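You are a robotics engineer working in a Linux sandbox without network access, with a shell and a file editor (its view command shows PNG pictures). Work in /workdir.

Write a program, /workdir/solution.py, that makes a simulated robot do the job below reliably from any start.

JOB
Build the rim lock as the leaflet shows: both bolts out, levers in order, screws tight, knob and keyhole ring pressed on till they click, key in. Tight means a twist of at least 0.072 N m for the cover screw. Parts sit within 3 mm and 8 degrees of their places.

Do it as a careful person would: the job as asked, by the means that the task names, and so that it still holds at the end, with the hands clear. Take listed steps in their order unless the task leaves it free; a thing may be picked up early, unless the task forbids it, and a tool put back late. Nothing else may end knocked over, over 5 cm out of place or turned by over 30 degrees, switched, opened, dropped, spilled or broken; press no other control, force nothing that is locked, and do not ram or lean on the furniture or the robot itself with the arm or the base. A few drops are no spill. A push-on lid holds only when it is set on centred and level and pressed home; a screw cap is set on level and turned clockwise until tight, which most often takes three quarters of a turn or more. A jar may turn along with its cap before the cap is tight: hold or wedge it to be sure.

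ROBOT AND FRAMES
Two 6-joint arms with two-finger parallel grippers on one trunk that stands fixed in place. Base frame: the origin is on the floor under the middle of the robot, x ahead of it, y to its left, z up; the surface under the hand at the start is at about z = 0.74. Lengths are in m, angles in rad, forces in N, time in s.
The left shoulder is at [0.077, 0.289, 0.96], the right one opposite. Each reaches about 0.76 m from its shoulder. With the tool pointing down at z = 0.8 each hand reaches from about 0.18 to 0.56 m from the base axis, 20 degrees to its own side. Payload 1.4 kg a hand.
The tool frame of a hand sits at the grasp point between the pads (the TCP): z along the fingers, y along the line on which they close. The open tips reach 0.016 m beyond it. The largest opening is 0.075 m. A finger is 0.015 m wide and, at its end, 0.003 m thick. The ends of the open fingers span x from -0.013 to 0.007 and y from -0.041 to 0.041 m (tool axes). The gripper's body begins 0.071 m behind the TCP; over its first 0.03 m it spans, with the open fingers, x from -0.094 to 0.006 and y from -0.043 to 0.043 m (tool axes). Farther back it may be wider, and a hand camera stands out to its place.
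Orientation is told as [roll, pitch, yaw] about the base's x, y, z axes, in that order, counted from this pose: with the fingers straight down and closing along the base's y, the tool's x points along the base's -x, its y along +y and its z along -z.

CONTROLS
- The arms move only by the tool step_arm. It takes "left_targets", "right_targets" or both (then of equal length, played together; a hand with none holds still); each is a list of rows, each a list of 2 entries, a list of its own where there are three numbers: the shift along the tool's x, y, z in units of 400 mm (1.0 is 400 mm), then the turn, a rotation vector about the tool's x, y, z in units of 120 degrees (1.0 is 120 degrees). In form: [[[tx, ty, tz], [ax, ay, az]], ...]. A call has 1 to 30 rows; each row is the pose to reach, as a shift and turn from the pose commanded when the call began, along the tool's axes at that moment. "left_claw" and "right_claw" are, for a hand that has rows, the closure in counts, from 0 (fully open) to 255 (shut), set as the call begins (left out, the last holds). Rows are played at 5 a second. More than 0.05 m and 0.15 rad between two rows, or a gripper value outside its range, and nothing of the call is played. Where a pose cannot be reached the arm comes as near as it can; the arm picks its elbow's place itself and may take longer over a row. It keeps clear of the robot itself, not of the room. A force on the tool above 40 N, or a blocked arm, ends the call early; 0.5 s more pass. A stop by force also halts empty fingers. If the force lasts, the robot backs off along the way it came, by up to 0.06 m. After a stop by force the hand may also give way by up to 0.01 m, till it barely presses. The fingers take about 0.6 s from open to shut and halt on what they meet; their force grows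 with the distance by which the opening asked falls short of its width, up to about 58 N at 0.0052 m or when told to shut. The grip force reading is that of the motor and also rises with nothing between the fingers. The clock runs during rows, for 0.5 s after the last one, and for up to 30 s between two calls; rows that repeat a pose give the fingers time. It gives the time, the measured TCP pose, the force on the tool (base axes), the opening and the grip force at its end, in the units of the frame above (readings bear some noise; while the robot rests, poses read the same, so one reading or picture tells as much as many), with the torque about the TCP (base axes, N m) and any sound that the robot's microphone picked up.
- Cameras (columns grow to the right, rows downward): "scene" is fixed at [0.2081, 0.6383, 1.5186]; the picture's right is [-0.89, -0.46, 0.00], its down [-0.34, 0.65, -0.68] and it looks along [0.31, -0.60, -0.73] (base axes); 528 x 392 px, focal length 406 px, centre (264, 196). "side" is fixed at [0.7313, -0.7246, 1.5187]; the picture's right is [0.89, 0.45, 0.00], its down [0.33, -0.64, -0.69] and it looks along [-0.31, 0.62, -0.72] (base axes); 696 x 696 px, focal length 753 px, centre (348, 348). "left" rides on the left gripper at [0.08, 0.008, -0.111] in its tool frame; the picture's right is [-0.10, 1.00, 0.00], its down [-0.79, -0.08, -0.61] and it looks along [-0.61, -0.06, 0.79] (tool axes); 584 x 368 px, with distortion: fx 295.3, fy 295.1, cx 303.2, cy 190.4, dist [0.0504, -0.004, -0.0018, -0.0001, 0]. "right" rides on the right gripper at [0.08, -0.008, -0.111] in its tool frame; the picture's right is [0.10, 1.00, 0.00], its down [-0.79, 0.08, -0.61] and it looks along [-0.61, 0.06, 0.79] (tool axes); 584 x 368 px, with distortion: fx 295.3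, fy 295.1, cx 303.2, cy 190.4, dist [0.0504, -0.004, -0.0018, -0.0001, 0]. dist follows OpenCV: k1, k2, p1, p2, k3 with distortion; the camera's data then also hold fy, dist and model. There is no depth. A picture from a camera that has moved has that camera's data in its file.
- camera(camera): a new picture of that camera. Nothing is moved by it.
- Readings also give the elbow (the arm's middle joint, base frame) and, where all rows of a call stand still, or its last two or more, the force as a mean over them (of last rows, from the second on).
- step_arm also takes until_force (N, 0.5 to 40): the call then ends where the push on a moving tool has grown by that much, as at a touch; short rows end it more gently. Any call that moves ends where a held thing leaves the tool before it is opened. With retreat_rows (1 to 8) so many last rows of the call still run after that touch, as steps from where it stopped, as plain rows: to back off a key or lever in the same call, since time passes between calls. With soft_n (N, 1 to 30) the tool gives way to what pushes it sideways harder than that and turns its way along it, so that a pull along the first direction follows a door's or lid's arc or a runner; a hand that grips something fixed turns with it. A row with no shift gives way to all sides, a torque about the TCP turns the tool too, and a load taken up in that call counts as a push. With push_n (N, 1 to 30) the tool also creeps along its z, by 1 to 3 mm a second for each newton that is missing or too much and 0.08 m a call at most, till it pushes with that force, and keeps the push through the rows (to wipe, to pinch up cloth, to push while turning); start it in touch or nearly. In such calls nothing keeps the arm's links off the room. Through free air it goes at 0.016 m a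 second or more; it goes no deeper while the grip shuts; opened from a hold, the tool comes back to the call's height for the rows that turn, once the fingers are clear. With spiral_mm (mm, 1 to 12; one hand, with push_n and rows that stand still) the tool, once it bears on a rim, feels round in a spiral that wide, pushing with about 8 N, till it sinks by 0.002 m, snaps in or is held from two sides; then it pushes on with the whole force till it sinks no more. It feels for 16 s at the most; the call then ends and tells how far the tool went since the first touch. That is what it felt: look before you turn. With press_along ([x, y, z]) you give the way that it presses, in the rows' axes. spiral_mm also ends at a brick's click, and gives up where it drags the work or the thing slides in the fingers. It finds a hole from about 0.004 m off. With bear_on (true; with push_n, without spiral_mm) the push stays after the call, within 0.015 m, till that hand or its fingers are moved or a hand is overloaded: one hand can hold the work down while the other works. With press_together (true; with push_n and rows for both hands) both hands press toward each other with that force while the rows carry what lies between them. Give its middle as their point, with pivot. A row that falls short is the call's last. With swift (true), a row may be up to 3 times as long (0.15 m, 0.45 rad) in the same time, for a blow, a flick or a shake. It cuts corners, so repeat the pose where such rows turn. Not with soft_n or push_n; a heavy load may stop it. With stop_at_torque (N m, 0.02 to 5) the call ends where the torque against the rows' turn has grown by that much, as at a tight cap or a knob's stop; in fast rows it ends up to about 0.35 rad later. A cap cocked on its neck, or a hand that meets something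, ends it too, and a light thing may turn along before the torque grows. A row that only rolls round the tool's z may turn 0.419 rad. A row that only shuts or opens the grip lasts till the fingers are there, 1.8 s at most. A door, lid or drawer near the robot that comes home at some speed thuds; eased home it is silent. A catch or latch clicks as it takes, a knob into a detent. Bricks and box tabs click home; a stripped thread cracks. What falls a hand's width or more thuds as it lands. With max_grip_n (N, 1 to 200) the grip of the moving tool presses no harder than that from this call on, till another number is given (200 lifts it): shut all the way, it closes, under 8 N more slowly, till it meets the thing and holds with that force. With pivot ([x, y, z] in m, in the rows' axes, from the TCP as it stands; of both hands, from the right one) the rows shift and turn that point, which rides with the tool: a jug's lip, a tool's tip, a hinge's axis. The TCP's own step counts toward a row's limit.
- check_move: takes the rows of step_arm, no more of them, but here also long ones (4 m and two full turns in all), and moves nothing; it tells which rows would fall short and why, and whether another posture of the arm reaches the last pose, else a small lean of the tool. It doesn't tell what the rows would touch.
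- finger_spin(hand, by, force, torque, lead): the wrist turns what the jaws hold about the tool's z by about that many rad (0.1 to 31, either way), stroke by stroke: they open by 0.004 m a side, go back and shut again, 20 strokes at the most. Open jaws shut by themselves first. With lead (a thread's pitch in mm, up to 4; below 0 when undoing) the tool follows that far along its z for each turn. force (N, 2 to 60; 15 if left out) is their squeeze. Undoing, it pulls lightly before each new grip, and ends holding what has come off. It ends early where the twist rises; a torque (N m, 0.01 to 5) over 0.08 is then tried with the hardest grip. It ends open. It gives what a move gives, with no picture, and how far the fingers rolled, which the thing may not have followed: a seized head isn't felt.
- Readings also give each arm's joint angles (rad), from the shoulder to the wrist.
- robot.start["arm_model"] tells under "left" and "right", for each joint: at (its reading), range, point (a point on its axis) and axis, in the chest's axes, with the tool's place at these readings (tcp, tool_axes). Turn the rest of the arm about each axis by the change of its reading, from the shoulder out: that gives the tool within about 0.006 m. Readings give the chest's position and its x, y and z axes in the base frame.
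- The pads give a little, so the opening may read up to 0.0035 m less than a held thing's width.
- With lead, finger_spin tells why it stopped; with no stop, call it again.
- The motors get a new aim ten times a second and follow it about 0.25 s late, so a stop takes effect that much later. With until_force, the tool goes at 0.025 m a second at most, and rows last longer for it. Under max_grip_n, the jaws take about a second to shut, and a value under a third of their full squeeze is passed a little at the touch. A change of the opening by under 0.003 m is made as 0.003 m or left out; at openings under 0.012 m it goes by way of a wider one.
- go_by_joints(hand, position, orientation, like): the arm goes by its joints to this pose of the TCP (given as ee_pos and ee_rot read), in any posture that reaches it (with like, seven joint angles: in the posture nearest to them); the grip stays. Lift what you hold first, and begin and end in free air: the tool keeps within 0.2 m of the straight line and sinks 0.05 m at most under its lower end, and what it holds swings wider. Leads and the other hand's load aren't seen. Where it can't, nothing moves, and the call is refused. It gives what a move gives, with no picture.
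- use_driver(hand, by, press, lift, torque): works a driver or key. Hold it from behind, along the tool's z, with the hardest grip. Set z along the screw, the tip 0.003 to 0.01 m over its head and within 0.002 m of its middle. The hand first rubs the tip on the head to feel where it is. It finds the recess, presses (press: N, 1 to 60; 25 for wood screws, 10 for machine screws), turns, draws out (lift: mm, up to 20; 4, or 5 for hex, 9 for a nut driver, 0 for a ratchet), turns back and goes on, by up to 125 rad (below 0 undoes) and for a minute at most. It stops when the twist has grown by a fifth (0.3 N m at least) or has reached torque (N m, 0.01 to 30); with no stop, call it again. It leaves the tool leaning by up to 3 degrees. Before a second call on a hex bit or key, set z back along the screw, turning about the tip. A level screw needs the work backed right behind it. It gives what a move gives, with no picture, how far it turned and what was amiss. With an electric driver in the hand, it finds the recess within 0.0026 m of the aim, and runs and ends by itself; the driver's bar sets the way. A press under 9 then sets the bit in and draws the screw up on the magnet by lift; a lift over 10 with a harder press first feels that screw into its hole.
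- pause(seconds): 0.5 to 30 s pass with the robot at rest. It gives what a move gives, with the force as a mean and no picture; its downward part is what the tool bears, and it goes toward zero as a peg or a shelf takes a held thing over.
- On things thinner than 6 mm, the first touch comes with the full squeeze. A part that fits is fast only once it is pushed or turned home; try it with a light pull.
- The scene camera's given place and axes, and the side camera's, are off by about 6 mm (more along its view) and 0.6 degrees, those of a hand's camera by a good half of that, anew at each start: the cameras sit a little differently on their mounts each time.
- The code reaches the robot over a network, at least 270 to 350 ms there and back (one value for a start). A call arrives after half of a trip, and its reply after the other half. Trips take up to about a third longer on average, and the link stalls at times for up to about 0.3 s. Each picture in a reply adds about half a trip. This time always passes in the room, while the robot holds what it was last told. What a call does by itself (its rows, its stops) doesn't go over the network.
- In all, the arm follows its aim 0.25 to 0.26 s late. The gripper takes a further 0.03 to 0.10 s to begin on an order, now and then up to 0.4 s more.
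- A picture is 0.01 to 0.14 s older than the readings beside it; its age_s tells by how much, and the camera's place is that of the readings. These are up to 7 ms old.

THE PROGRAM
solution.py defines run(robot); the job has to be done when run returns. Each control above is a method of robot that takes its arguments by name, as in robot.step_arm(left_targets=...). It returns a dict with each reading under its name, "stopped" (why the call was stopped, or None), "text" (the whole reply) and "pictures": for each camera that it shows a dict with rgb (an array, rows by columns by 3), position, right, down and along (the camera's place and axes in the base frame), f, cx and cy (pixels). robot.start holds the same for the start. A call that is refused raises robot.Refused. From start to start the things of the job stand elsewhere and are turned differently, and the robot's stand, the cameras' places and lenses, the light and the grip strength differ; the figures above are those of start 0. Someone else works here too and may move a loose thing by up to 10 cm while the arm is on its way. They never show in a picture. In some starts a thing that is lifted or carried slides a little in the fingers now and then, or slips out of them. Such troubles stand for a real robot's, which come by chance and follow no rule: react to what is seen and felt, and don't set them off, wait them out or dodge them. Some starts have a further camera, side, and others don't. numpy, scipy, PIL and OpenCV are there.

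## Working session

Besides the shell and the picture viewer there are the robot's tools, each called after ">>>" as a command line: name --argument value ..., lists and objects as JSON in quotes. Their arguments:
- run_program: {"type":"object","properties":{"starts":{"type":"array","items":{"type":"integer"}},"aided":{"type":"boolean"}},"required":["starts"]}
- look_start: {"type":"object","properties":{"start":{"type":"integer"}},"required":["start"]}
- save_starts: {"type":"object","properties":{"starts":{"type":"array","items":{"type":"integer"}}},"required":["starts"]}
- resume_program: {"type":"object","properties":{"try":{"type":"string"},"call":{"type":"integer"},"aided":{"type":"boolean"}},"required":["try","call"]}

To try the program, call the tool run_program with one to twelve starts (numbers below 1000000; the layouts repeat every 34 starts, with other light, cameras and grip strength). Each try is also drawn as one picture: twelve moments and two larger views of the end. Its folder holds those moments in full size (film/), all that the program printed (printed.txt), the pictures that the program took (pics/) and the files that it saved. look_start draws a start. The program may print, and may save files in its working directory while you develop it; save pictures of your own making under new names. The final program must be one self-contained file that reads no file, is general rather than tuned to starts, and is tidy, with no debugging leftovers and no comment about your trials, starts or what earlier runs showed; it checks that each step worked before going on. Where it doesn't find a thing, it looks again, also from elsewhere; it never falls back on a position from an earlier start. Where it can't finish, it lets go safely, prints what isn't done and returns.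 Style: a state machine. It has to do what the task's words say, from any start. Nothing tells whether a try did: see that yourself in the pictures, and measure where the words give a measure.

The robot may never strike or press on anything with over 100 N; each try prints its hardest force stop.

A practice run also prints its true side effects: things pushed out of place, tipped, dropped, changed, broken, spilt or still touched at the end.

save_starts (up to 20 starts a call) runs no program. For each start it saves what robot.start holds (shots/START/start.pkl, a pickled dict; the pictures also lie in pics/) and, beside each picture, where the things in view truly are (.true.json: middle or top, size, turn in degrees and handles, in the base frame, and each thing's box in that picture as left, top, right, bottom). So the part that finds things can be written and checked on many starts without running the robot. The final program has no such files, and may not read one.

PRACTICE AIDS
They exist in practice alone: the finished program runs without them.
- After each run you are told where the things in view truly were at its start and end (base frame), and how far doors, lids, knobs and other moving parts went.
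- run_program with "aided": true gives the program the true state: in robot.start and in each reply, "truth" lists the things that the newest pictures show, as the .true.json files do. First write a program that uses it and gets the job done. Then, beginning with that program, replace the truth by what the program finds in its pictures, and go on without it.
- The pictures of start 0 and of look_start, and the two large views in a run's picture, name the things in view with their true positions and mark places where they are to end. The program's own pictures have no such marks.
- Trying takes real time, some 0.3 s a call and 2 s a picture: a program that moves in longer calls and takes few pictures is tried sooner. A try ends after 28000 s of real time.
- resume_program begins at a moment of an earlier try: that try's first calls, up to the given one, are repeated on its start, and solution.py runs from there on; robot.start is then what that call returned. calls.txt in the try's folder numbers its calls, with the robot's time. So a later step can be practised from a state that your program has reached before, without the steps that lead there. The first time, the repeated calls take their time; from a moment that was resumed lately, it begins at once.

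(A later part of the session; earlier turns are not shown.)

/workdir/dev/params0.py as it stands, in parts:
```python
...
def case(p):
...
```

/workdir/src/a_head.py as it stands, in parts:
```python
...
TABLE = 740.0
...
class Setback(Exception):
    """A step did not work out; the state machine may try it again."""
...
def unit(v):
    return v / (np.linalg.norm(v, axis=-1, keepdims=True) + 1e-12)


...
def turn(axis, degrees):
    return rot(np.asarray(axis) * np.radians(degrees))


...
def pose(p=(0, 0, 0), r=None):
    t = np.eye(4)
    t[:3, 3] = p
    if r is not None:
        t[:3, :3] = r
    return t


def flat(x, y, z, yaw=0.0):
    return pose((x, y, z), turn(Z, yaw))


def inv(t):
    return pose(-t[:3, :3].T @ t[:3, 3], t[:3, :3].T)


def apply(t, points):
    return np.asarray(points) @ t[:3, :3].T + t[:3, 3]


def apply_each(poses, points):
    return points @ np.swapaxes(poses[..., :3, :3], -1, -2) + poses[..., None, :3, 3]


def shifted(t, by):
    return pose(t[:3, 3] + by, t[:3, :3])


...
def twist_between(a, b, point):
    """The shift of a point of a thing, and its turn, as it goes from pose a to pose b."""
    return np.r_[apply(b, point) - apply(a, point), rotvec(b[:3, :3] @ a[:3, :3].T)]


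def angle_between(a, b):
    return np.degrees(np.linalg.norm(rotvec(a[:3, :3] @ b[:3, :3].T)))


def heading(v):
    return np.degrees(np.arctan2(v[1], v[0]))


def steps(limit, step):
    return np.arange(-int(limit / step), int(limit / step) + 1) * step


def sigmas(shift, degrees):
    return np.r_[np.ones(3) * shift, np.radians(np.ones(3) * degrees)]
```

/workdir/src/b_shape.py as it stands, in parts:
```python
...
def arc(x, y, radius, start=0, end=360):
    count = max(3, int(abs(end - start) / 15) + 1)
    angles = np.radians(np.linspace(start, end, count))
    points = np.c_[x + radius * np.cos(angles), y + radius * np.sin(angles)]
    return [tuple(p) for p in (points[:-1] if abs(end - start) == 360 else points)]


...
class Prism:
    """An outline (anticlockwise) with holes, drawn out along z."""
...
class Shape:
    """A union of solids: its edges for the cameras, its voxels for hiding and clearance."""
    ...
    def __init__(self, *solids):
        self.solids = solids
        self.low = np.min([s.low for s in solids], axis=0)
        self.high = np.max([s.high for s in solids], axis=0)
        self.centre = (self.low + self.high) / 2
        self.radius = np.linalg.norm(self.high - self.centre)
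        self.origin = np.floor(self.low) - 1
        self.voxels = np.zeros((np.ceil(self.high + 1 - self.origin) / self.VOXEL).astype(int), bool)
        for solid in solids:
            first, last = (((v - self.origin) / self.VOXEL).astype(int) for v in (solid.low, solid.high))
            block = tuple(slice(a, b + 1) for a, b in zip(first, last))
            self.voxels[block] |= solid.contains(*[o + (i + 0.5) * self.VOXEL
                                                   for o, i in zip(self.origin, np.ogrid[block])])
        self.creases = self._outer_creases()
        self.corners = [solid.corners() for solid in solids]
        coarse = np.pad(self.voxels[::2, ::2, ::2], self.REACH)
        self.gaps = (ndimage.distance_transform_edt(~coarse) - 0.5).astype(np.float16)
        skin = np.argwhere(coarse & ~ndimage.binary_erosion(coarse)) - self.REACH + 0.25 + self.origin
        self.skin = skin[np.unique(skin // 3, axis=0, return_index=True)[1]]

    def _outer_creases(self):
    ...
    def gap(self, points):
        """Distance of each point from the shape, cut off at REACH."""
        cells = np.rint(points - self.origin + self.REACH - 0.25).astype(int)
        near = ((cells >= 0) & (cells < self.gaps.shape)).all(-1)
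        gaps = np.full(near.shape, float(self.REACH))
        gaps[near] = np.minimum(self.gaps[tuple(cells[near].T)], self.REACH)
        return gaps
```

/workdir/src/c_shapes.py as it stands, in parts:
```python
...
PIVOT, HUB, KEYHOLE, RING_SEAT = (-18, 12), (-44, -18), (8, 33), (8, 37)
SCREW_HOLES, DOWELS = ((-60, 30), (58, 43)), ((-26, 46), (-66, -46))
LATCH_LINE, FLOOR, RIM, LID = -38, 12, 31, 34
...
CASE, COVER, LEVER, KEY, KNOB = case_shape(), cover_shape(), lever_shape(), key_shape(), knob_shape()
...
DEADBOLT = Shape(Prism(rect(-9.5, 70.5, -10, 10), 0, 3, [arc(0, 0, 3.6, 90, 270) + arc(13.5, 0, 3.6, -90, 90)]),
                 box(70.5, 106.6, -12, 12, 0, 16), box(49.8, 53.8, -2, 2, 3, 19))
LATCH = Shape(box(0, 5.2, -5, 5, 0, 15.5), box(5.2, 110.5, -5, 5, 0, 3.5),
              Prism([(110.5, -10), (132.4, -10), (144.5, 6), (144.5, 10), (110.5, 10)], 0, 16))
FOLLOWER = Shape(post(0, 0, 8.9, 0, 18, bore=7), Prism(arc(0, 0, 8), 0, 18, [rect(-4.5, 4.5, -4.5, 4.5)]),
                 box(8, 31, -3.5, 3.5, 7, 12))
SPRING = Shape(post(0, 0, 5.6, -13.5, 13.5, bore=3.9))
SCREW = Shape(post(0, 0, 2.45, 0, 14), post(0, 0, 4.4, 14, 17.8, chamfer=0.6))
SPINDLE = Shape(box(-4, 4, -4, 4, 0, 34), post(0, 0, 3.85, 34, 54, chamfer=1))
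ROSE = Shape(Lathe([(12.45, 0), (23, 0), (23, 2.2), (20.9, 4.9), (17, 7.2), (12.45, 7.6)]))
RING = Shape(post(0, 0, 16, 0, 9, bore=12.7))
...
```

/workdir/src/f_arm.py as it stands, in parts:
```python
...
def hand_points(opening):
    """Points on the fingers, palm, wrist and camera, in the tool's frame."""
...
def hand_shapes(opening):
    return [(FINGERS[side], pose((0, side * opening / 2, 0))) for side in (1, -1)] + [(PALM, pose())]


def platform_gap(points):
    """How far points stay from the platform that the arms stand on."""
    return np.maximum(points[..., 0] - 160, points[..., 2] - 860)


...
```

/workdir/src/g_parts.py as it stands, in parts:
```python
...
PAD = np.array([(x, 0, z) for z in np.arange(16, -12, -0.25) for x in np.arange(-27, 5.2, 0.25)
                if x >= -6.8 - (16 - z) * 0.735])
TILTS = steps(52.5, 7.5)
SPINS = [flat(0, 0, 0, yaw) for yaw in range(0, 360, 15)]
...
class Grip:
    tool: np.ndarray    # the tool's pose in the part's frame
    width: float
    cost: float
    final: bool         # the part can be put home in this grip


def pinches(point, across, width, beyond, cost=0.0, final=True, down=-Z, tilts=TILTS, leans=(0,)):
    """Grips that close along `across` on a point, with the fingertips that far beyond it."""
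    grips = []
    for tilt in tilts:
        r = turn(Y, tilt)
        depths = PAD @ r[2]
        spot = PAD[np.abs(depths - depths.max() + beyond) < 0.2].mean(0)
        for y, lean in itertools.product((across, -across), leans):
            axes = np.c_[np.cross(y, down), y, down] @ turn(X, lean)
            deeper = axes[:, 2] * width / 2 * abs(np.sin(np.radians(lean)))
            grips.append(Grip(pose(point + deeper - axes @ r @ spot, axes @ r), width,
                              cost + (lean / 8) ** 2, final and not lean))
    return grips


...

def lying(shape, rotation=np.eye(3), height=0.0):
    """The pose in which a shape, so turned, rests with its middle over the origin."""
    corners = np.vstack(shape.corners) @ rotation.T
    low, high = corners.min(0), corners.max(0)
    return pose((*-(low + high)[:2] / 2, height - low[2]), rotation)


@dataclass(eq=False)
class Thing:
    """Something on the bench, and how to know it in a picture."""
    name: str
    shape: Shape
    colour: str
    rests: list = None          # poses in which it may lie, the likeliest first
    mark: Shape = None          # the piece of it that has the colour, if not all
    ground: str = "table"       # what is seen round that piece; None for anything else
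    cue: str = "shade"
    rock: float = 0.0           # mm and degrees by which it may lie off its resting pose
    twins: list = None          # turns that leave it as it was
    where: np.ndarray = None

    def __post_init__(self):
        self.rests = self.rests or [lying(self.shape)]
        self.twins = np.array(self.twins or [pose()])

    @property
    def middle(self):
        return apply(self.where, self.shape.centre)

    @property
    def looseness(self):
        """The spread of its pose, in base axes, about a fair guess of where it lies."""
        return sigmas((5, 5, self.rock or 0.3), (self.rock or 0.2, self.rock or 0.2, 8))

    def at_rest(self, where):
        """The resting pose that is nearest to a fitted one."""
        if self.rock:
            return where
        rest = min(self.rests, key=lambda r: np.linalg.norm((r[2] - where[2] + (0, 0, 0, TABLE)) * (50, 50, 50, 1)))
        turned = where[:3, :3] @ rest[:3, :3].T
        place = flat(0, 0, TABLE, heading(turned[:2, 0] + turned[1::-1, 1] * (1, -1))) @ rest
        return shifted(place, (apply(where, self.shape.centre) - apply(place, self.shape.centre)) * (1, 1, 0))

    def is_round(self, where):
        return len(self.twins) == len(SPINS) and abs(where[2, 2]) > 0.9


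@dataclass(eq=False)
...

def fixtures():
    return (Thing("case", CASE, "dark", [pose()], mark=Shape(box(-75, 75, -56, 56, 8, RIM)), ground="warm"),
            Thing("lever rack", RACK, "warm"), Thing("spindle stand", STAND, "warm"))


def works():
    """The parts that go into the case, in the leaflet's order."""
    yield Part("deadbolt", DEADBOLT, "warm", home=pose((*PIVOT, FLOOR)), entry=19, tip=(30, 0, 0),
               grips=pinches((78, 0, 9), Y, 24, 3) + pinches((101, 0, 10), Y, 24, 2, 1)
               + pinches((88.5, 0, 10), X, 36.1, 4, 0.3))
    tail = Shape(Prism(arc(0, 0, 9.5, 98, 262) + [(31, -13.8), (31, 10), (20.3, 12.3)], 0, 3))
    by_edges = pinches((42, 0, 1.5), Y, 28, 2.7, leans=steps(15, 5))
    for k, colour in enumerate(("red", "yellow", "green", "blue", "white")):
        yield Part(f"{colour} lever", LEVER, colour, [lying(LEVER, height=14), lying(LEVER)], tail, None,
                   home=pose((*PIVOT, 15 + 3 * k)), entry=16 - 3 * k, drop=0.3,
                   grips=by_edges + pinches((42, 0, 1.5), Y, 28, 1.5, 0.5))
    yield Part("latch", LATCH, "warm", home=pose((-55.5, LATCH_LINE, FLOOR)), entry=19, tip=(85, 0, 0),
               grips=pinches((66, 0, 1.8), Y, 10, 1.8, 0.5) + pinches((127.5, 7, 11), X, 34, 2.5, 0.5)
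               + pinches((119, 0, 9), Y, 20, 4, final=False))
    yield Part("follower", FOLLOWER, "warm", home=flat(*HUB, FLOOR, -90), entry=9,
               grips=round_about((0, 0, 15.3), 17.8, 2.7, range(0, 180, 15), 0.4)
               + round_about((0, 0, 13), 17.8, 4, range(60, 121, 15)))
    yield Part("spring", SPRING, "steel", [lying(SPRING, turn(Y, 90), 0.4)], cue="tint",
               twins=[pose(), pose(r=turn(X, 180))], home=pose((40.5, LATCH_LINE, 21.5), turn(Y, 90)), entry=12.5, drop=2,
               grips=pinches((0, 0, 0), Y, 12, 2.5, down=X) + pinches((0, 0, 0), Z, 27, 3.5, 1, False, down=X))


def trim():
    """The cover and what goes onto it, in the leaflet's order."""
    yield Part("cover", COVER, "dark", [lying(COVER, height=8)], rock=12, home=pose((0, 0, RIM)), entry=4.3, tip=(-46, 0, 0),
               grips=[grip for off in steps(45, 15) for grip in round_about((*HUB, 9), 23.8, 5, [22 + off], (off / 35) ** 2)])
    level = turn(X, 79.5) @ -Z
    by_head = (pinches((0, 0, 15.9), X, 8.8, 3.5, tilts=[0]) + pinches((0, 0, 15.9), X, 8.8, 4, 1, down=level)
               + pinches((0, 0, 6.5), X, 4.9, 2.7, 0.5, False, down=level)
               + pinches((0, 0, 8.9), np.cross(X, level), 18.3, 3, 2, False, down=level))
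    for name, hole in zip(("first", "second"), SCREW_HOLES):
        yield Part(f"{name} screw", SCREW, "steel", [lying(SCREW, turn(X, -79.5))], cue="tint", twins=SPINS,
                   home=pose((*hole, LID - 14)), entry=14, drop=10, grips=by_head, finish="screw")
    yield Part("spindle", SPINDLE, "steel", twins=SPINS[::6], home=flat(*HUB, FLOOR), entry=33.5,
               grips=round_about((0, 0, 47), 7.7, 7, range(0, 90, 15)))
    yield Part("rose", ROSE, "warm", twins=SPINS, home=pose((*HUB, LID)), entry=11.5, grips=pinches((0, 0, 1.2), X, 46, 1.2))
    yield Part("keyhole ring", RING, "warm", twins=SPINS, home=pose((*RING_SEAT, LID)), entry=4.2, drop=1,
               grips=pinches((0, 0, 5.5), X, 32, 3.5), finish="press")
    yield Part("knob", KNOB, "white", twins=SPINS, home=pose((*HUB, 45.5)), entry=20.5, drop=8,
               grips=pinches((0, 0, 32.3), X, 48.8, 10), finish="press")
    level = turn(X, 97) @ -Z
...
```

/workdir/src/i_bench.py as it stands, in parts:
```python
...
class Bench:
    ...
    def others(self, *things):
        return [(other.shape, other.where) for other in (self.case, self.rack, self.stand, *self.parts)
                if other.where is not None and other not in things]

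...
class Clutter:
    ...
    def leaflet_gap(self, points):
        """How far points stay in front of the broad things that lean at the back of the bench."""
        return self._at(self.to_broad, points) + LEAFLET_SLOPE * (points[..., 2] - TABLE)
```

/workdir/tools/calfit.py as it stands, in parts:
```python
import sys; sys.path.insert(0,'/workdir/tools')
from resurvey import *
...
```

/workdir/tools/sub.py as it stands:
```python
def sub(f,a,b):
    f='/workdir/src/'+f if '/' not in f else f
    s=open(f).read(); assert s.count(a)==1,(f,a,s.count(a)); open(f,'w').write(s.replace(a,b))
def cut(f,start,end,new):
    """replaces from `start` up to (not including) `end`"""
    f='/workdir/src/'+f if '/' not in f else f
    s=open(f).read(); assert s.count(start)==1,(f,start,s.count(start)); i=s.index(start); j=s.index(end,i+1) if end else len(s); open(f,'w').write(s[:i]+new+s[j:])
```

View /tmp/a.png

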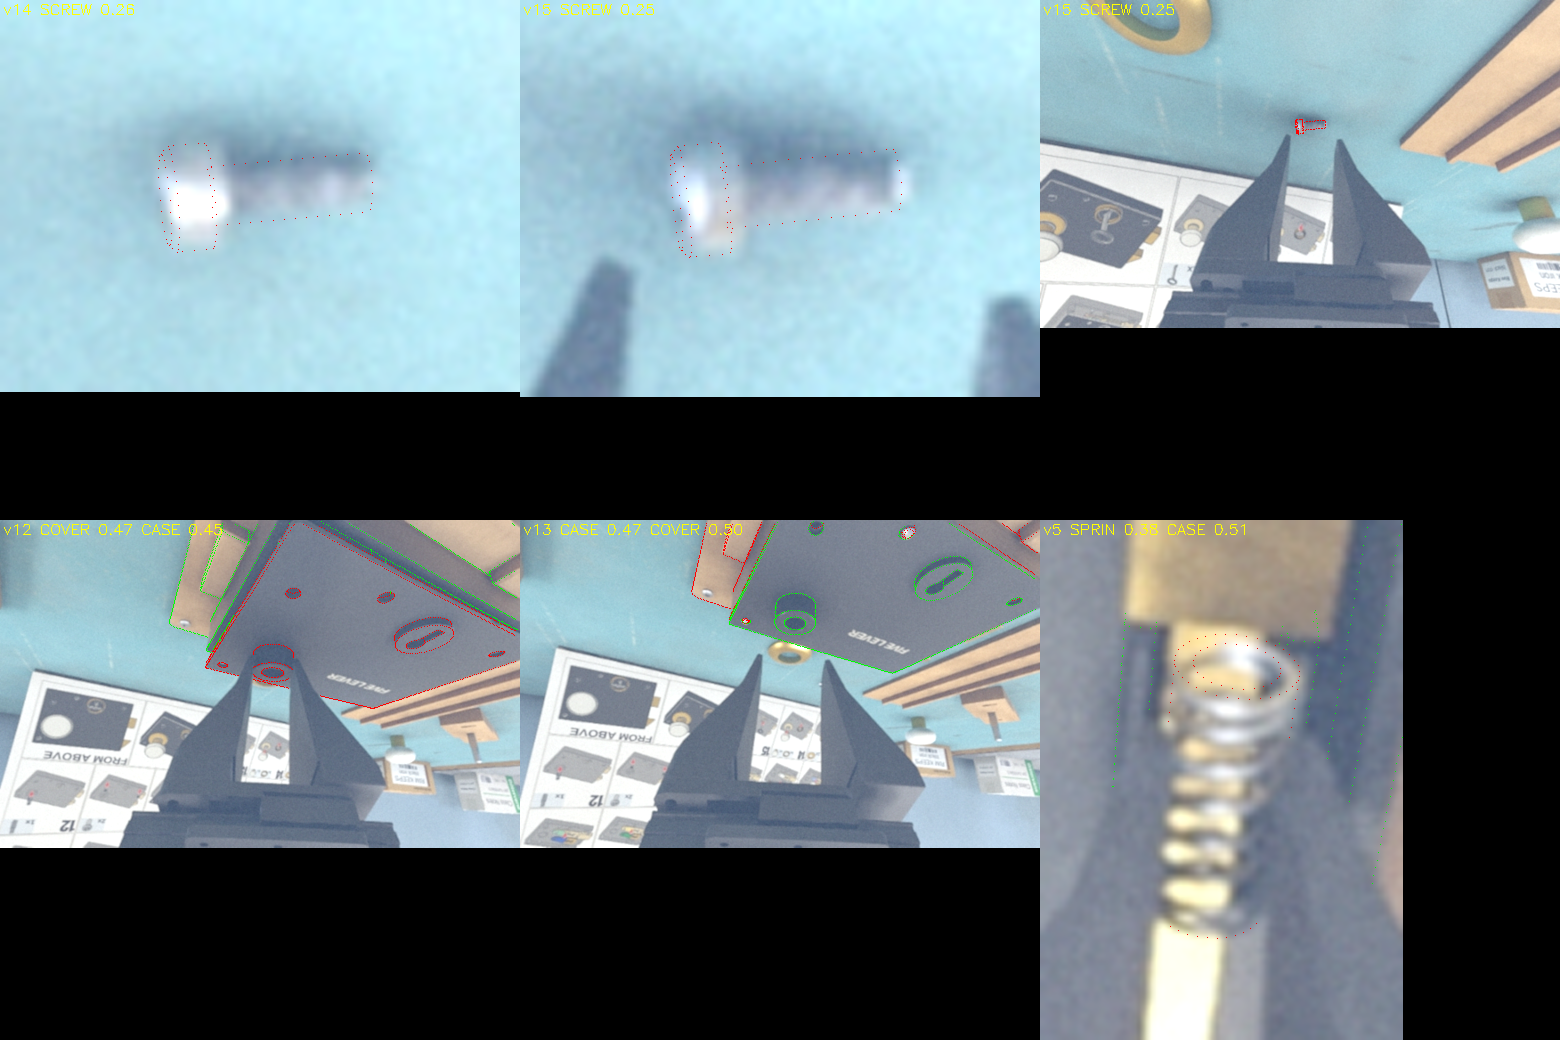

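```bash
cd /workdir && export OMP_NUM_THREADS=1 && python - <<'E'
import sys; sys.path.insert(0,'tools')
from sub import *
cut('g_parts.py','def pinches(','def lying(','''def pinches(point, across, width, beyond, cost=0.0, final=True, down=-Z, tilts=TILTS, leans=(0,), slack=8.0):
    """Grips that close along `across` on a point, with the fingertips that far beyond it."""
    grips = []
    for tilt in tilts:
        r = turn(Y, tilt)
        depths = PAD @ r[2]
        spot = PAD[np.abs(depths - depths.max() + beyond) < 0.2].mean(0)
        for y, lean in itertools.product((across, -across), leans):
            axes = np.c_[np.cross(y, down), y, down] @ turn(X, lean)
            grips.append(Grip(pose(point - axes @ r @ spot, axes @ r), width, slack,
                              cost + (lean / 12) ** 2, final and not lean))
    return grips


def round_about(point, width, beyond, yaws, cost=0.0):
    return [grip for yaw in yaws for grip in pinches(point, turn(Z, yaw) @ X, width, beyond, cost)]


def any_way(point, across, width, beyond, cost=1.0, down=-Z):
    """Grips from all sides on a line through a part. They only serve to carry it."""
    return [grip for quarter in range(4) for grip in pinches(point, across, width, beyond, cost, False,
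                                                             turn(across, 90 * quarter) @ down, steps(45, 15), (-15, 0, 15))]


def askew(point, width, beyond, down):
    """Grips on a lying rod that bring it round as the fingers close."""
    return [grip for skew in (-40, -20, 20, 40)
            for grip in pinches(point, turn(down, skew) @ X, width, beyond, 1.5 + (skew / 25) ** 2, False, down,
                                steps(45, 15), (-15, 0, 15), 10 + abs(skew) / 4)]


''')
sub('g_parts.py','''    width: float
    cost''','''    width: float
    slack: float        # how much wider than that the fingers come to it
    cost''')
sub('g_parts.py','TILTS = steps(52.5, 7.5)','TILTS = steps(60, 7.5)')
cut('g_parts.py','@dataclass(eq=False)\nclass Thing','def fixtures','''@dataclass(eq=False)
class Thing:
    """Something on the bench, and how to know it in a picture."""
    name: str
    shape: Shape
    colour: str
    rests: list = None          # poses in which it may lie, the likeliest first
    mark: Shape = None          # the piece of it that has the colour, if not all
    ground: str = "table"       # what is seen round that piece; None for anything else
    cue: str = "shade"          # what shows its edges best against the table
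    rock: float = 0.0           # mm and degrees by which it may lie off its resting pose
    twins: list = None          # turns that leave it as it was
    where: np.ndarray = None
    tumbled: bool = False       # it lies in none of its resting poses
    dismissed: list = field(default_factory=list)

    def __post_init__(self):
        self.rests = self.rests or [lying(self.shape)]
        self.twins = np.array(self.twins or [pose()])

    @property
    def middle(self):
        return apply(self.where, self.shape.centre)

    @property
    def looseness(self):
        """The spread of its pose, in base axes, about a fair guess of where it lies."""
        return sigmas((5, 5, self.rock or 0.3), (self.rock or 0.2, self.rock or 0.2, 8))

    def at_rest(self, where):
        """The resting pose that is nearest to a fitted one."""
        if self.rock or self.tumbled:
            return where
        rest, twin = min(itertools.product(self.rests, self.twins), key=lambda pair: np.linalg.norm(
            (pair[0][2] - (where @ pair[1])[2] + (0, 0, 0, TABLE)) * (50, 50, 50, 1)))
        turned = (where @ twin)[:3, :3] @ rest[:3, :3].T
        place = flat(0, 0, TABLE, heading(turned[:2, 0] + turned[1::-1, 1] * (1, -1))) @ rest
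        return shifted(place, (apply(where, self.shape.centre) - apply(place, self.shape.centre)) * (1, 1, 0))

    def is_round(self, where):
        return len(self.twins) == len(SPINS) and abs(where[2, 2]) > 0.9

    def apart(self, a, b):
        """By how many mm and degrees two poses of it differ."""
        shift = np.linalg.norm(twist_between(a, b, self.shape.centre)[:3])
        if len(self.twins) >= len(SPINS) or self.shape is SPRING:
            cosine = a[:3, 2] @ b[:3, 2]
            return shift, np.degrees(np.arccos(min(1.0, abs(cosine) if self.shape in (SPRING, RING) else cosine)))
        return shift, min(angle_between(a @ twin, b) for twin in self.twins)


@dataclass(eq=False)
class Part(Thing):
    """A piece of the lock, and how it goes in."""
    home: np.ndarray = None     # its pose in the case's frame
    entry: float = 0.0          # how far above its home it begins to be guided
    drop: float = 0.0           # how far above its home the fingers may stop
    enough: float = 1.3         # up to this far above its home it counts as in
    tip: tuple = (0, 0, 0)      # the point of it that has the least room going in
    grips: list = None
    finish: str = None          # "screw" or "press", if it has to be made fast
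    failed_grips: list = field(default_factory=list)
    fitted: bool = False

    def shunned(self, tools):
        """An extra cost on the grips that are like one that has failed."""
        return sum(1.5 * np.exp(((tools[:, :3, :3] * t[:3, :3]).sum((1, 2)) - 3) * 4) for t in self.failed_grips)


''')
cut('g_parts.py','def works():',None,'''def works():
    """The parts that go into the case, in the leaflet's order."""
    yield Part("deadbolt", DEADBOLT, "warm", home=pose((*PIVOT, FLOOR)), entry=19, tip=(30, 0, 0),
               grips=pinches((78, 0, 9), Y, 24, 3) + pinches((101, 0, 10), Y, 24, 2, 1)
               + pinches((88.5, 0, 10), X, 36.1, 4, 0.3) + any_way((80, 0, 8), Y, 24, 3)
               + any_way((80, 0, 8), Z, 16, 3, down=Y) + any_way((35, 0, 1.5), Y, 20, 2, 2))
    tail = Shape(Prism(arc(0, 0, 9.5, 98, 262) + [(31, -13.8), (31, 10), (20.3, 12.3)], 0, 3))
    flat_grips = (pinches((42, 0, 1.5), Y, 28, 2.3) + pinches((42, 0, 1.5), Y, 28, 1.3, 0.5)
                  + pinches((12.4, 0, 1.5), X, 43.8, 1.3, 3, False, slack=4.5)
                  + pinches((60, 0, 1.5), X, 8, 1.3, 3.5, False, slack=4.5)
                  + any_way((42, 0, 1.5), Y, 28, 2.5, 2) + any_way((55, 0, 1.5), Y, 28, 1.5, 2)
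                  + any_way((0, 0, 1.5), Y, 19.2, 1.5, 2) + any_way((20, 0, 1.5), Z, 3, 0.5, 2, Y))
    for k, colour in enumerate(("red", "yellow", "green", "blue", "white")):
        yield Part(f"{colour} lever", LEVER, colour, [lying(LEVER, height=14), lying(LEVER)], tail, None,
                   home=pose((*PIVOT, 15 + 3 * k)), entry=16 - 3 * k, drop=0.3, enough=1.6, grips=flat_grips)
    yield Part("latch", LATCH, "warm", home=pose((-55.5, LATCH_LINE, FLOOR)), entry=19, tip=(85, 0, 0),
               grips=pinches((66, 0, 1.8), Y, 10, 1.8, 0.5) + pinches((127.5, 7, 11), X, 34, 2.5, 0.5)
               + any_way((119, 0, 8), Y, 20, 3, 0.5) + any_way((119, 0, 8), Z, 16, 3, down=Y)
               + any_way((85, 0, 1.8), Y, 10, 1.8))
    yield Part("follower", FOLLOWER, "warm", home=flat(*HUB, FLOOR, -90), entry=9,
               grips=round_about((0, 0, 15.3), 17.8, 2.7, range(0, 180, 15), 0.4)
               + round_about((0, 0, 13), 17.8, 4, range(60, 121, 15)) + any_way((0, 0, 9), Y, 17.8, 3)
               + any_way((0, 0, 9), Z, 18, 3, down=Y) + any_way((23, 0, 9.5), Y, 7, 2.5, 2))
    yield Part("spring", SPRING, "steel", [lying(SPRING, turn(Y, 90), 0.4)], cue="tint",
               twins=[spin @ pose(r=turn(X, flip)) for spin in SPINS[::2] for flip in (0, 180)],
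               home=pose((40.5, LATCH_LINE, 21.5), turn(Y, 90)), entry=12.5, drop=2, enough=3.3,
               grips=pinches((0, 0, 0), Y, 12, 2.5, down=X) + pinches((0, 0, 0), Y, 12, 2.5, 0.7, down=X, slack=4.5)
               + any_way((0, 0, 8), Y, 12, 3) + pinches((0, 0, 0), Z, 27, 3.5, 2, False, down=X))


def trim():
    """The cover and what goes onto it, in the leaflet's order."""
    yield Part("cover", COVER, "dark", [lying(COVER, height=8)], rock=12, home=pose((0, 0, RIM)), entry=4.3, tip=(-46, 0, 0),
               grips=[grip for off in steps(75, 15) for grip in round_about((*HUB, 9), 23.8, 5, [22 + off], (off / 35) ** 2)])
    level = turn(X, 79.5) @ -Z
    by_head = (pinches((0, 0, 15.9), X, 8.8, 3.5, tilts=[0]) + pinches((0, 0, 15.9), X, 8.8, 4, 1, down=level)
               + pinches((0, 0, 6.5), X, 4.9, 2.4, 0.5, False, level, leans=(-15, 0, 15))
               + pinches((0, 0, 15.9), X, 8.8, 2.5, 1.2, False, level, leans=(-20, -10, 10, 20))
               + askew((0, 0, 7), 4.9, 2.4, level))
    for name, hole in zip(("first", "second"), SCREW_HOLES):
        yield Part(f"{name} screw", SCREW, "steel", [lying(SCREW, turn(X, -79.5))], cue="tint", twins=SPINS,
                   home=pose((*hole, LID - 14)), entry=14, drop=10, enough=12, grips=by_head, finish="screw")
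    yield Part("spindle", SPINDLE, "steel", twins=SPINS[::6], home=flat(*HUB, FLOOR), entry=33.5,
               grips=round_about((0, 0, 47), 7.7, 7, range(0, 90, 15)) + pinches((0, 0, 49), X, 7.7, 3.5, 1, down=Y)
               + any_way((0, 0, 20), X, 8, 3.5))
    yield Part("rose", ROSE, "warm", twins=SPINS, home=pose((*HUB, LID)), entry=11.5,
               grips=pinches((0, 0, 1.2), X, 46, 1.2) + pinches((0, 0, 1.2), X, 46, 3, 1, False, Z)
               + pinches((0, 0, 1.2), X, 46, 3, 2, False, Y))
    yield Part("keyhole ring", RING, "warm", twins=[spin @ flip for spin in SPINS for flip in (pose(), pose(9 * Z, turn(X, 180)))],
               home=pose((*RING_SEAT, LID)), entry=4.2, enough=2.5, finish="press",
               grips=pinches((0, 0, 5.5), X, 32, 3.5) + pinches((0, 0, 4.5), X, 32, 3, 1, False, Y))
    yield Part("knob", KNOB, "white", twins=SPINS, home=pose((*HUB, 45.5)), entry=20.5, enough=15, finish="press",
               grips=pinches((0, 0, 32.3), X, 48.8, 10) + any_way((0, 0, 32.3), X, 48.8, 8) + any_way((0, 0, 8), X, 22.4, 4))
    level = turn(X, 97) @ -Z
    yield Part("key", KEY, "steel", [lying(KEY, turn(X, -97))], cue="tint", home=pose((*KEYHOLE, FLOOR)), entry=26,
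               grips=pinches((0, 0, 76), Y, 3.6, 13) + pinches((0, 0, 73.5), X, 32, 7, 0.5)
               + [grip for z in (38, 26) for grip in pinches((0, 0, z), X, 6, 4, (38 - z) / 12, False, level, leans=steps(30, 10))]
               + askew((0, 0, 38), 6, 4, level) + any_way((0, 0, 38), X, 6, 3, 1.5) + any_way((0, 0, 38), Y, 6, 3, 1.5))
''')
sub('g_parts.py','return len(self.twins) == len(SPINS) and abs(where[2, 2]) > 0.9','return len(self.twins) >= len(SPINS) and abs(where[2, 2]) > 0.9')
sub('g_parts.py','if len(self.twins) >= len(SPINS) or self.shape is SPRING:','if len(self.twins) >= len(SPINS):')
E
cat > src/j_plan.py <<'E'


# ---------------------------------------------------------------- choosing hands and grips

RELEASE = 3.5
HAND = hand_points(0)
SPREAD = hand_points(1) - HAND
SIGHT = np.linspace((80, 0, -111), (15, 0, 16), 10)
MARGIN = np.clip(-HAND[:, 2] - 10, 0, 35) / 5


def way_in(tools):
    """The direction from which the open hand comes to a thing that lies on the bench."""
    return unit(Z - 2 * tools[..., :3, 2])


def moved(tools, by):
    tools = tools.copy()
    tools[..., :3, 3] += by
    return tools


def hand_at(tools, openings):
    return apply_each(tools, HAND + SPREAD * np.asarray(openings)[..., None, None])


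def spread_out(tools, costs, count):
    """Indices of up to so many cheap grips that differ in their attitudes."""
    costs, chosen = costs.copy(), []
    while len(chosen) < count and np.isfinite(costs).any():
        chosen.append(costs.argmin())
        likeness = (tools[:, :3, :3] * tools[chosen[-1], :3, :3]).sum((1, 2))
        costs += np.exp((likeness - 3) * 8)
        costs[chosen[-1]] = np.inf
    return np.array(chosen, int)


@dataclass
class Plan:
    """A hand takes a part and puts it home, or sets it down at `stop`, or holds it out there for the other."""
    cost: float = np.inf
    arm: Arm = None
    grip: Grip = None
    stop: np.ndarray = None
    taker: Arm = None
    taker_grip: Grip = None


def cheapest(*plans):
    return min(plans, key=lambda plan: plan.cost, default=Plan())


class Planner:
    """Weighs all grips of a part by reach and clearance, for each hand and each way to its home."""
    RELAY, HANDOVER = 3.0, 3.5
    MEETING = np.array([330.0, 0.0, TABLE + 190])

    def __init__(self, bench, part):
        self.bench, self.part, self.others = bench, part, bench.others(part)
        grips = [g for g in part.grips if (part.shape.gap(hand_at(g.tool, g.width + g.slack)) - MARGIN).min() > 0.4]
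        self.grips = [Grip(twin @ g.tool, g.width, g.slack, g.cost, g.final) for twin in part.twins for g in grips]
        self.tools, self.widths, self.slacks, self.own, final = (np.array([getattr(g, key) for g in self.grips])
                                                                 for key in ("tool", "width", "slack", "cost", "final"))
        self.own += part.shunned(self.tools)
        self.home = {}
        for arm in bench.arms:
            costs = np.full(len(final), np.inf)
            costs[final] = self.home_costs(arm, self.tools[final], self.widths[final])
            self.home[arm] = np.tile(costs.reshape(len(part.twins), -1).min(0), len(part.twins))

    # ---- what a pose of the hand costs

    def reach_costs(self, arm, tools, rise):
        leeway = np.minimum(arm.leeway(tools), arm.leeway(moved(tools, rise)))
        return np.where(leeway > 2, 5 / np.maximum(leeway, 1) + 2.5 * (1 + tools[..., 2, 2]), np.inf)

    def costs(self, arm, tools, widths, slacks, rise, most=400):
        """The cost of each pose of the hand, which comes to it from `rise` away."""
        costs = self.reach_costs(arm, tools, rise)
        ok = np.isfinite(costs) & (platform_gap(apply_each(tools, SIGHT)) > 8).all(1)
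        heights = tools[ok, 2, :3] @ HAND.T + tools[ok, 2, :3] @ SPREAD.T * widths[ok, None] + tools[ok, 2, 3:]
        ok[ok] = (heights - MARGIN > TABLE - 0.6).all(1)
        rise = np.broadcast_to(rise, (len(tools), 3))
        for some in np.array_split(np.flatnonzero(ok), ok.sum() // most + 1):
            points = hand_at(tools[some], (widths + slacks)[some])
            free = ((self.bench.clutter.leaflet_gap(points) > MARGIN) & (platform_gap(points) > 25)).all(1)
            room = np.min([(gaps(points + share * rise[some, None], self.others) - MARGIN).min(1)
                           for share in (0, 0.2, 0.5)], axis=0)
            cluttered = (self.bench.clutter.gap(points) < MARGIN + 1).mean(1)
            costs[some] += np.where(free & (room > 0), np.maximum(3 - room, 0) ** 2 / 4, np.inf) + 4 * np.sqrt(cluttered)
        return np.where(ok, costs, np.inf)

    def home_costs(self, arm, tools, widths):
        home = shifted(self.bench.case.where @ self.part.home, Z * self.part.drop)
        steepness = unit(apply_each(home @ tools, SIGHT[:1])[:, 0] - apply(home, self.part.tip))[:, 2]
        return self.costs(arm, home @ tools, widths, RELEASE, Z * (self.part.entry + 15)) + 2 * (1 - steepness)

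    def pick_costs(self, arm, where, among=slice(None)):
        tools = where @ self.tools[among]
        return self.costs(arm, tools, self.widths[among], self.slacks[among], 30 * way_in(tools)) + self.own[among]

    def down_costs(self, arm, places, tools, widths):
        """What it costs to set the part down in some grips, and by how much it falls as the fingers touch first."""
        falls = np.maximum(TABLE - hand_at(places @ tools, widths)[..., 2].min(1), 0)
        return self.costs(arm, moved(places @ tools, falls[:, None] * Z), widths, 8, 35 * Z) + falls / 3, falls

    # ---- the ways home

    def without_stop(self, picks):
        plans = []
        for arm, costs in picks.items():
            g = np.argmin(costs + self.home[arm])
            plans.append(Plan(costs[g] + self.home[arm][g], arm, self.grips[g]))
        return cheapest(*plans)

    def handovers(self, arm, among):
        """For each of some grips, the best plan that passes the part on to the other hand."""
        taker = next(other for other in self.bench.arms if other is not arm)
        onward = self.home[taker] + self.own
        takes = spread_out(self.tools, onward, 40)
        attitudes = Rotation.random(700, random_state=0).as_matrix()
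        stops = np.array([pose(self.MEETING - r @ self.part.shape.centre, r) for r in attitudes])
        give, take = (self.reach_costs(a, t := stops[:, None] @ self.tools[k], -45 * t[..., :3, 2])
                      + 3 * np.maximum(a.sign * t[..., 1, 2] + 0.4, 0) for a, k in ((arm, among), (taker, takes)))
        plans = []
        for column, g in enumerate(among):
            giver = [(shape, self.tools[g] @ where) for shape, where in hand_shapes(self.widths[g] + RELEASE)]
            room = np.min([(gaps(hand_at(self.tools[takes] @ pose(-Z * back), (self.widths + self.slacks)[takes]), giver)
                            - MARGIN).min(1, initial=99) for back in (0, 15)], axis=0)
            total = give[:, column, None] + take + onward[takes] + np.where(room > 0.5, 3 / np.maximum(room, 0.5), np.inf)
            plans.append(Plan())
            if np.isfinite(total).any():
                stop, t = np.unravel_index(total.argmin(), total.shape)
                plans[-1] = Plan(total.min() + self.HANDOVER, arm, self.grips[g], stops[stop], taker, self.grips[takes[t]])
        return plans

    def with_handover(self, picks):
        plans = []
        for arm, costs in picks.items():
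            among = spread_out(self.tools, costs, 25)
            for g, plan in zip(among, self.handovers(arm, among)):
                plan.cost += costs[g]
                plans.append(plan)
        return cheapest(*plans)

    def free_places(self, rest):
        """Poses on the table, in one attitude, with room all round."""
        rng = np.random.default_rng(len(self.part.failed_grips))
        places = np.array([flat(x, y, TABLE, yaw) @ rest for x, y, yaw in rng.uniform((250, -400, 0), (520, 400, 360), (2500, 3))])
        points = apply_each(places, self.part.shape.some(60)[:, :3])
        room = np.minimum(gaps(points, self.others), self.bench.clutter.gap(points)).min(1)
        return places[(room > min(11, room.max() - 0.1)) & (points[..., 0].min(1) > 225)][:600]

    def with_relay(self, picks, rest, onward):
        """The best plan that sets the part down, in that attitude, where a hand can take it better."""
        places = self.free_places(rest)
        upright = 3 * (1 + (rest @ self.tools)[:, 2, 2])
        firsts = {arm: spread_out(self.tools, costs + upright, 30) for arm, costs in picks.items()}
        seconds = {arm: spread_out(self.tools, costs + self.own + upright, 40) for arm, costs in onward.items()}
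        rough = sum(np.min([(self.reach_costs(arm, places[:, None] @ self.tools[among], 45 * Z) + costs[arm][among])
                            .min(1, initial=np.inf) for arm, among in side.items()], axis=0)
                    for side, costs in ((firsts, picks), (seconds, onward)))
        best = Plan()
        for place in places[np.argsort(rough)[:25]]:
            again = min((self.pick_costs(arm, place, among) + onward[arm][among]).min(initial=np.inf)
                        for arm, among in seconds.items())
            for arm, among in firsts.items():
                costs, falls = self.down_costs(arm, place, self.tools[among], self.widths[among])
                total = picks[arm][among] + costs + again + self.RELAY
                if total.min(initial=np.inf) < best.cost:
                    k = total.argmin()
                    best = Plan(total[k], arm, self.grips[among[k]], shifted(place, falls[k] * Z))
        return best

    def best(self):
        part = self.part
        picks = {arm: self.pick_costs(arm, part.where) for arm in self.bench.arms}
        upright = lying(part.shape, part.rests[0][:3, :3])
        plan = self.without_stop(picks)
        if plan.cost > self.RELAY + 1.5:
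            plan = cheapest(plan, self.with_relay(picks, upright, self.home))
        if plan.cost > self.HANDOVER + 3:
            plan = cheapest(plan, self.with_handover(picks))
        if not np.isfinite(plan.cost):
            rest = lying(part.shape, part.where[:3, :3])
            onward = {arm: np.full(len(self.grips), np.inf) for arm in self.bench.arms}
            for arm, costs in onward.items():
                among = spread_out(self.tools, self.own + 10 * (1 + (rest @ self.tools)[:, 2, 2]), 25)
                costs[among] = [p.cost for p in self.handovers(arm, among)]
            plan = self.with_relay(picks, rest, onward)
        return plan

    def way_down(self, hold):
        """A place on the table for a part that is in a hand, in its usual attitude if that can be."""
        for attitude in (self.part.rests[0], hold.where):
            places = self.free_places(lying(self.part.shape, attitude[:3, :3]))
            costs, falls = self.down_costs(hold.arm, places, inv(hold.in_hand), np.full(len(places), hold.arm.opening))
            if np.isfinite(costs).any():
                return shifted(places[costs.argmin()], falls[costs.argmin()] * Z)
        raise Setback(f"there is no place to set the {self.part.name} down")
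E
python - <<'E'
import sys; sys.path.insert(0,'/workdir/tools')
from sub import *
sub('b_shape.py','''        skin = np.argwhere(coarse & ~ndimage.binary_erosion(coarse)) - self.REACH + 0.25 + self.origin
        self.skin = skin[np.unique(skin // 3, axis=0, return_index=True)[1]]
''','''        self.skin = np.argwhere(coarse & ~ndimage.binary_erosion(coarse)) - self.REACH + 0.25 + self.origin
        self.skin = self.skin[np.random.default_rng(0).permutation(len(self.skin))[:600]]

    def some(self, count):
        """Points spread over the surface."""
        return self.skin[:count]
''')
sub('b_shape.py','''        gaps[near] = np.minimum(self.gaps[tuple(cells[near].T)], self.REACH)
        return gaps
''','''        gaps[near] = np.minimum(self.gaps[tuple(cells[near].T)], self.REACH)
        return gaps


def gaps(points, things):
    """The least distance of each point from some things, each given as a shape and its pose."""
    least = np.full(points.shape[:-1], float(Shape.REACH))
    low, high = (extreme(points.reshape(-1, 3), axis=0, initial=start) for extreme, start in ((np.min, 1e4), (np.max, -1e4)))
    for shape, where in things:
        middle, radius = apply(where, shape.centre), shape.radius + Shape.REACH
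        if np.linalg.norm(middle - np.clip(middle, low, high)) < radius:
            near = ((points - middle) ** 2).sum(-1) < radius ** 2
            least[near] = np.minimum(least[near], shape.gap(apply(inv(where), points[near])))
    return least
''')
E
grep -n "skin" src/*.py | grep -v b_shape
```

```text
src/e_find.py:104:    points = apply(where, shape.skin[::len(shape.skin) // 40 + 1])
src/e_find.py:127:    points = (part.mark or part.shape).skin
src/h_calib.py:40:    if view.sees(apply(thing.where, thing.shape.skin[::len(thing.shape.skin) // 40 + 1]), others).mean() < 0.5:
src/k_hold.py:57:        self.arm.load = apply(self.in_hand, self.part.shape.skin[::len(self.part.shape.skin) // 200 + 1])
```

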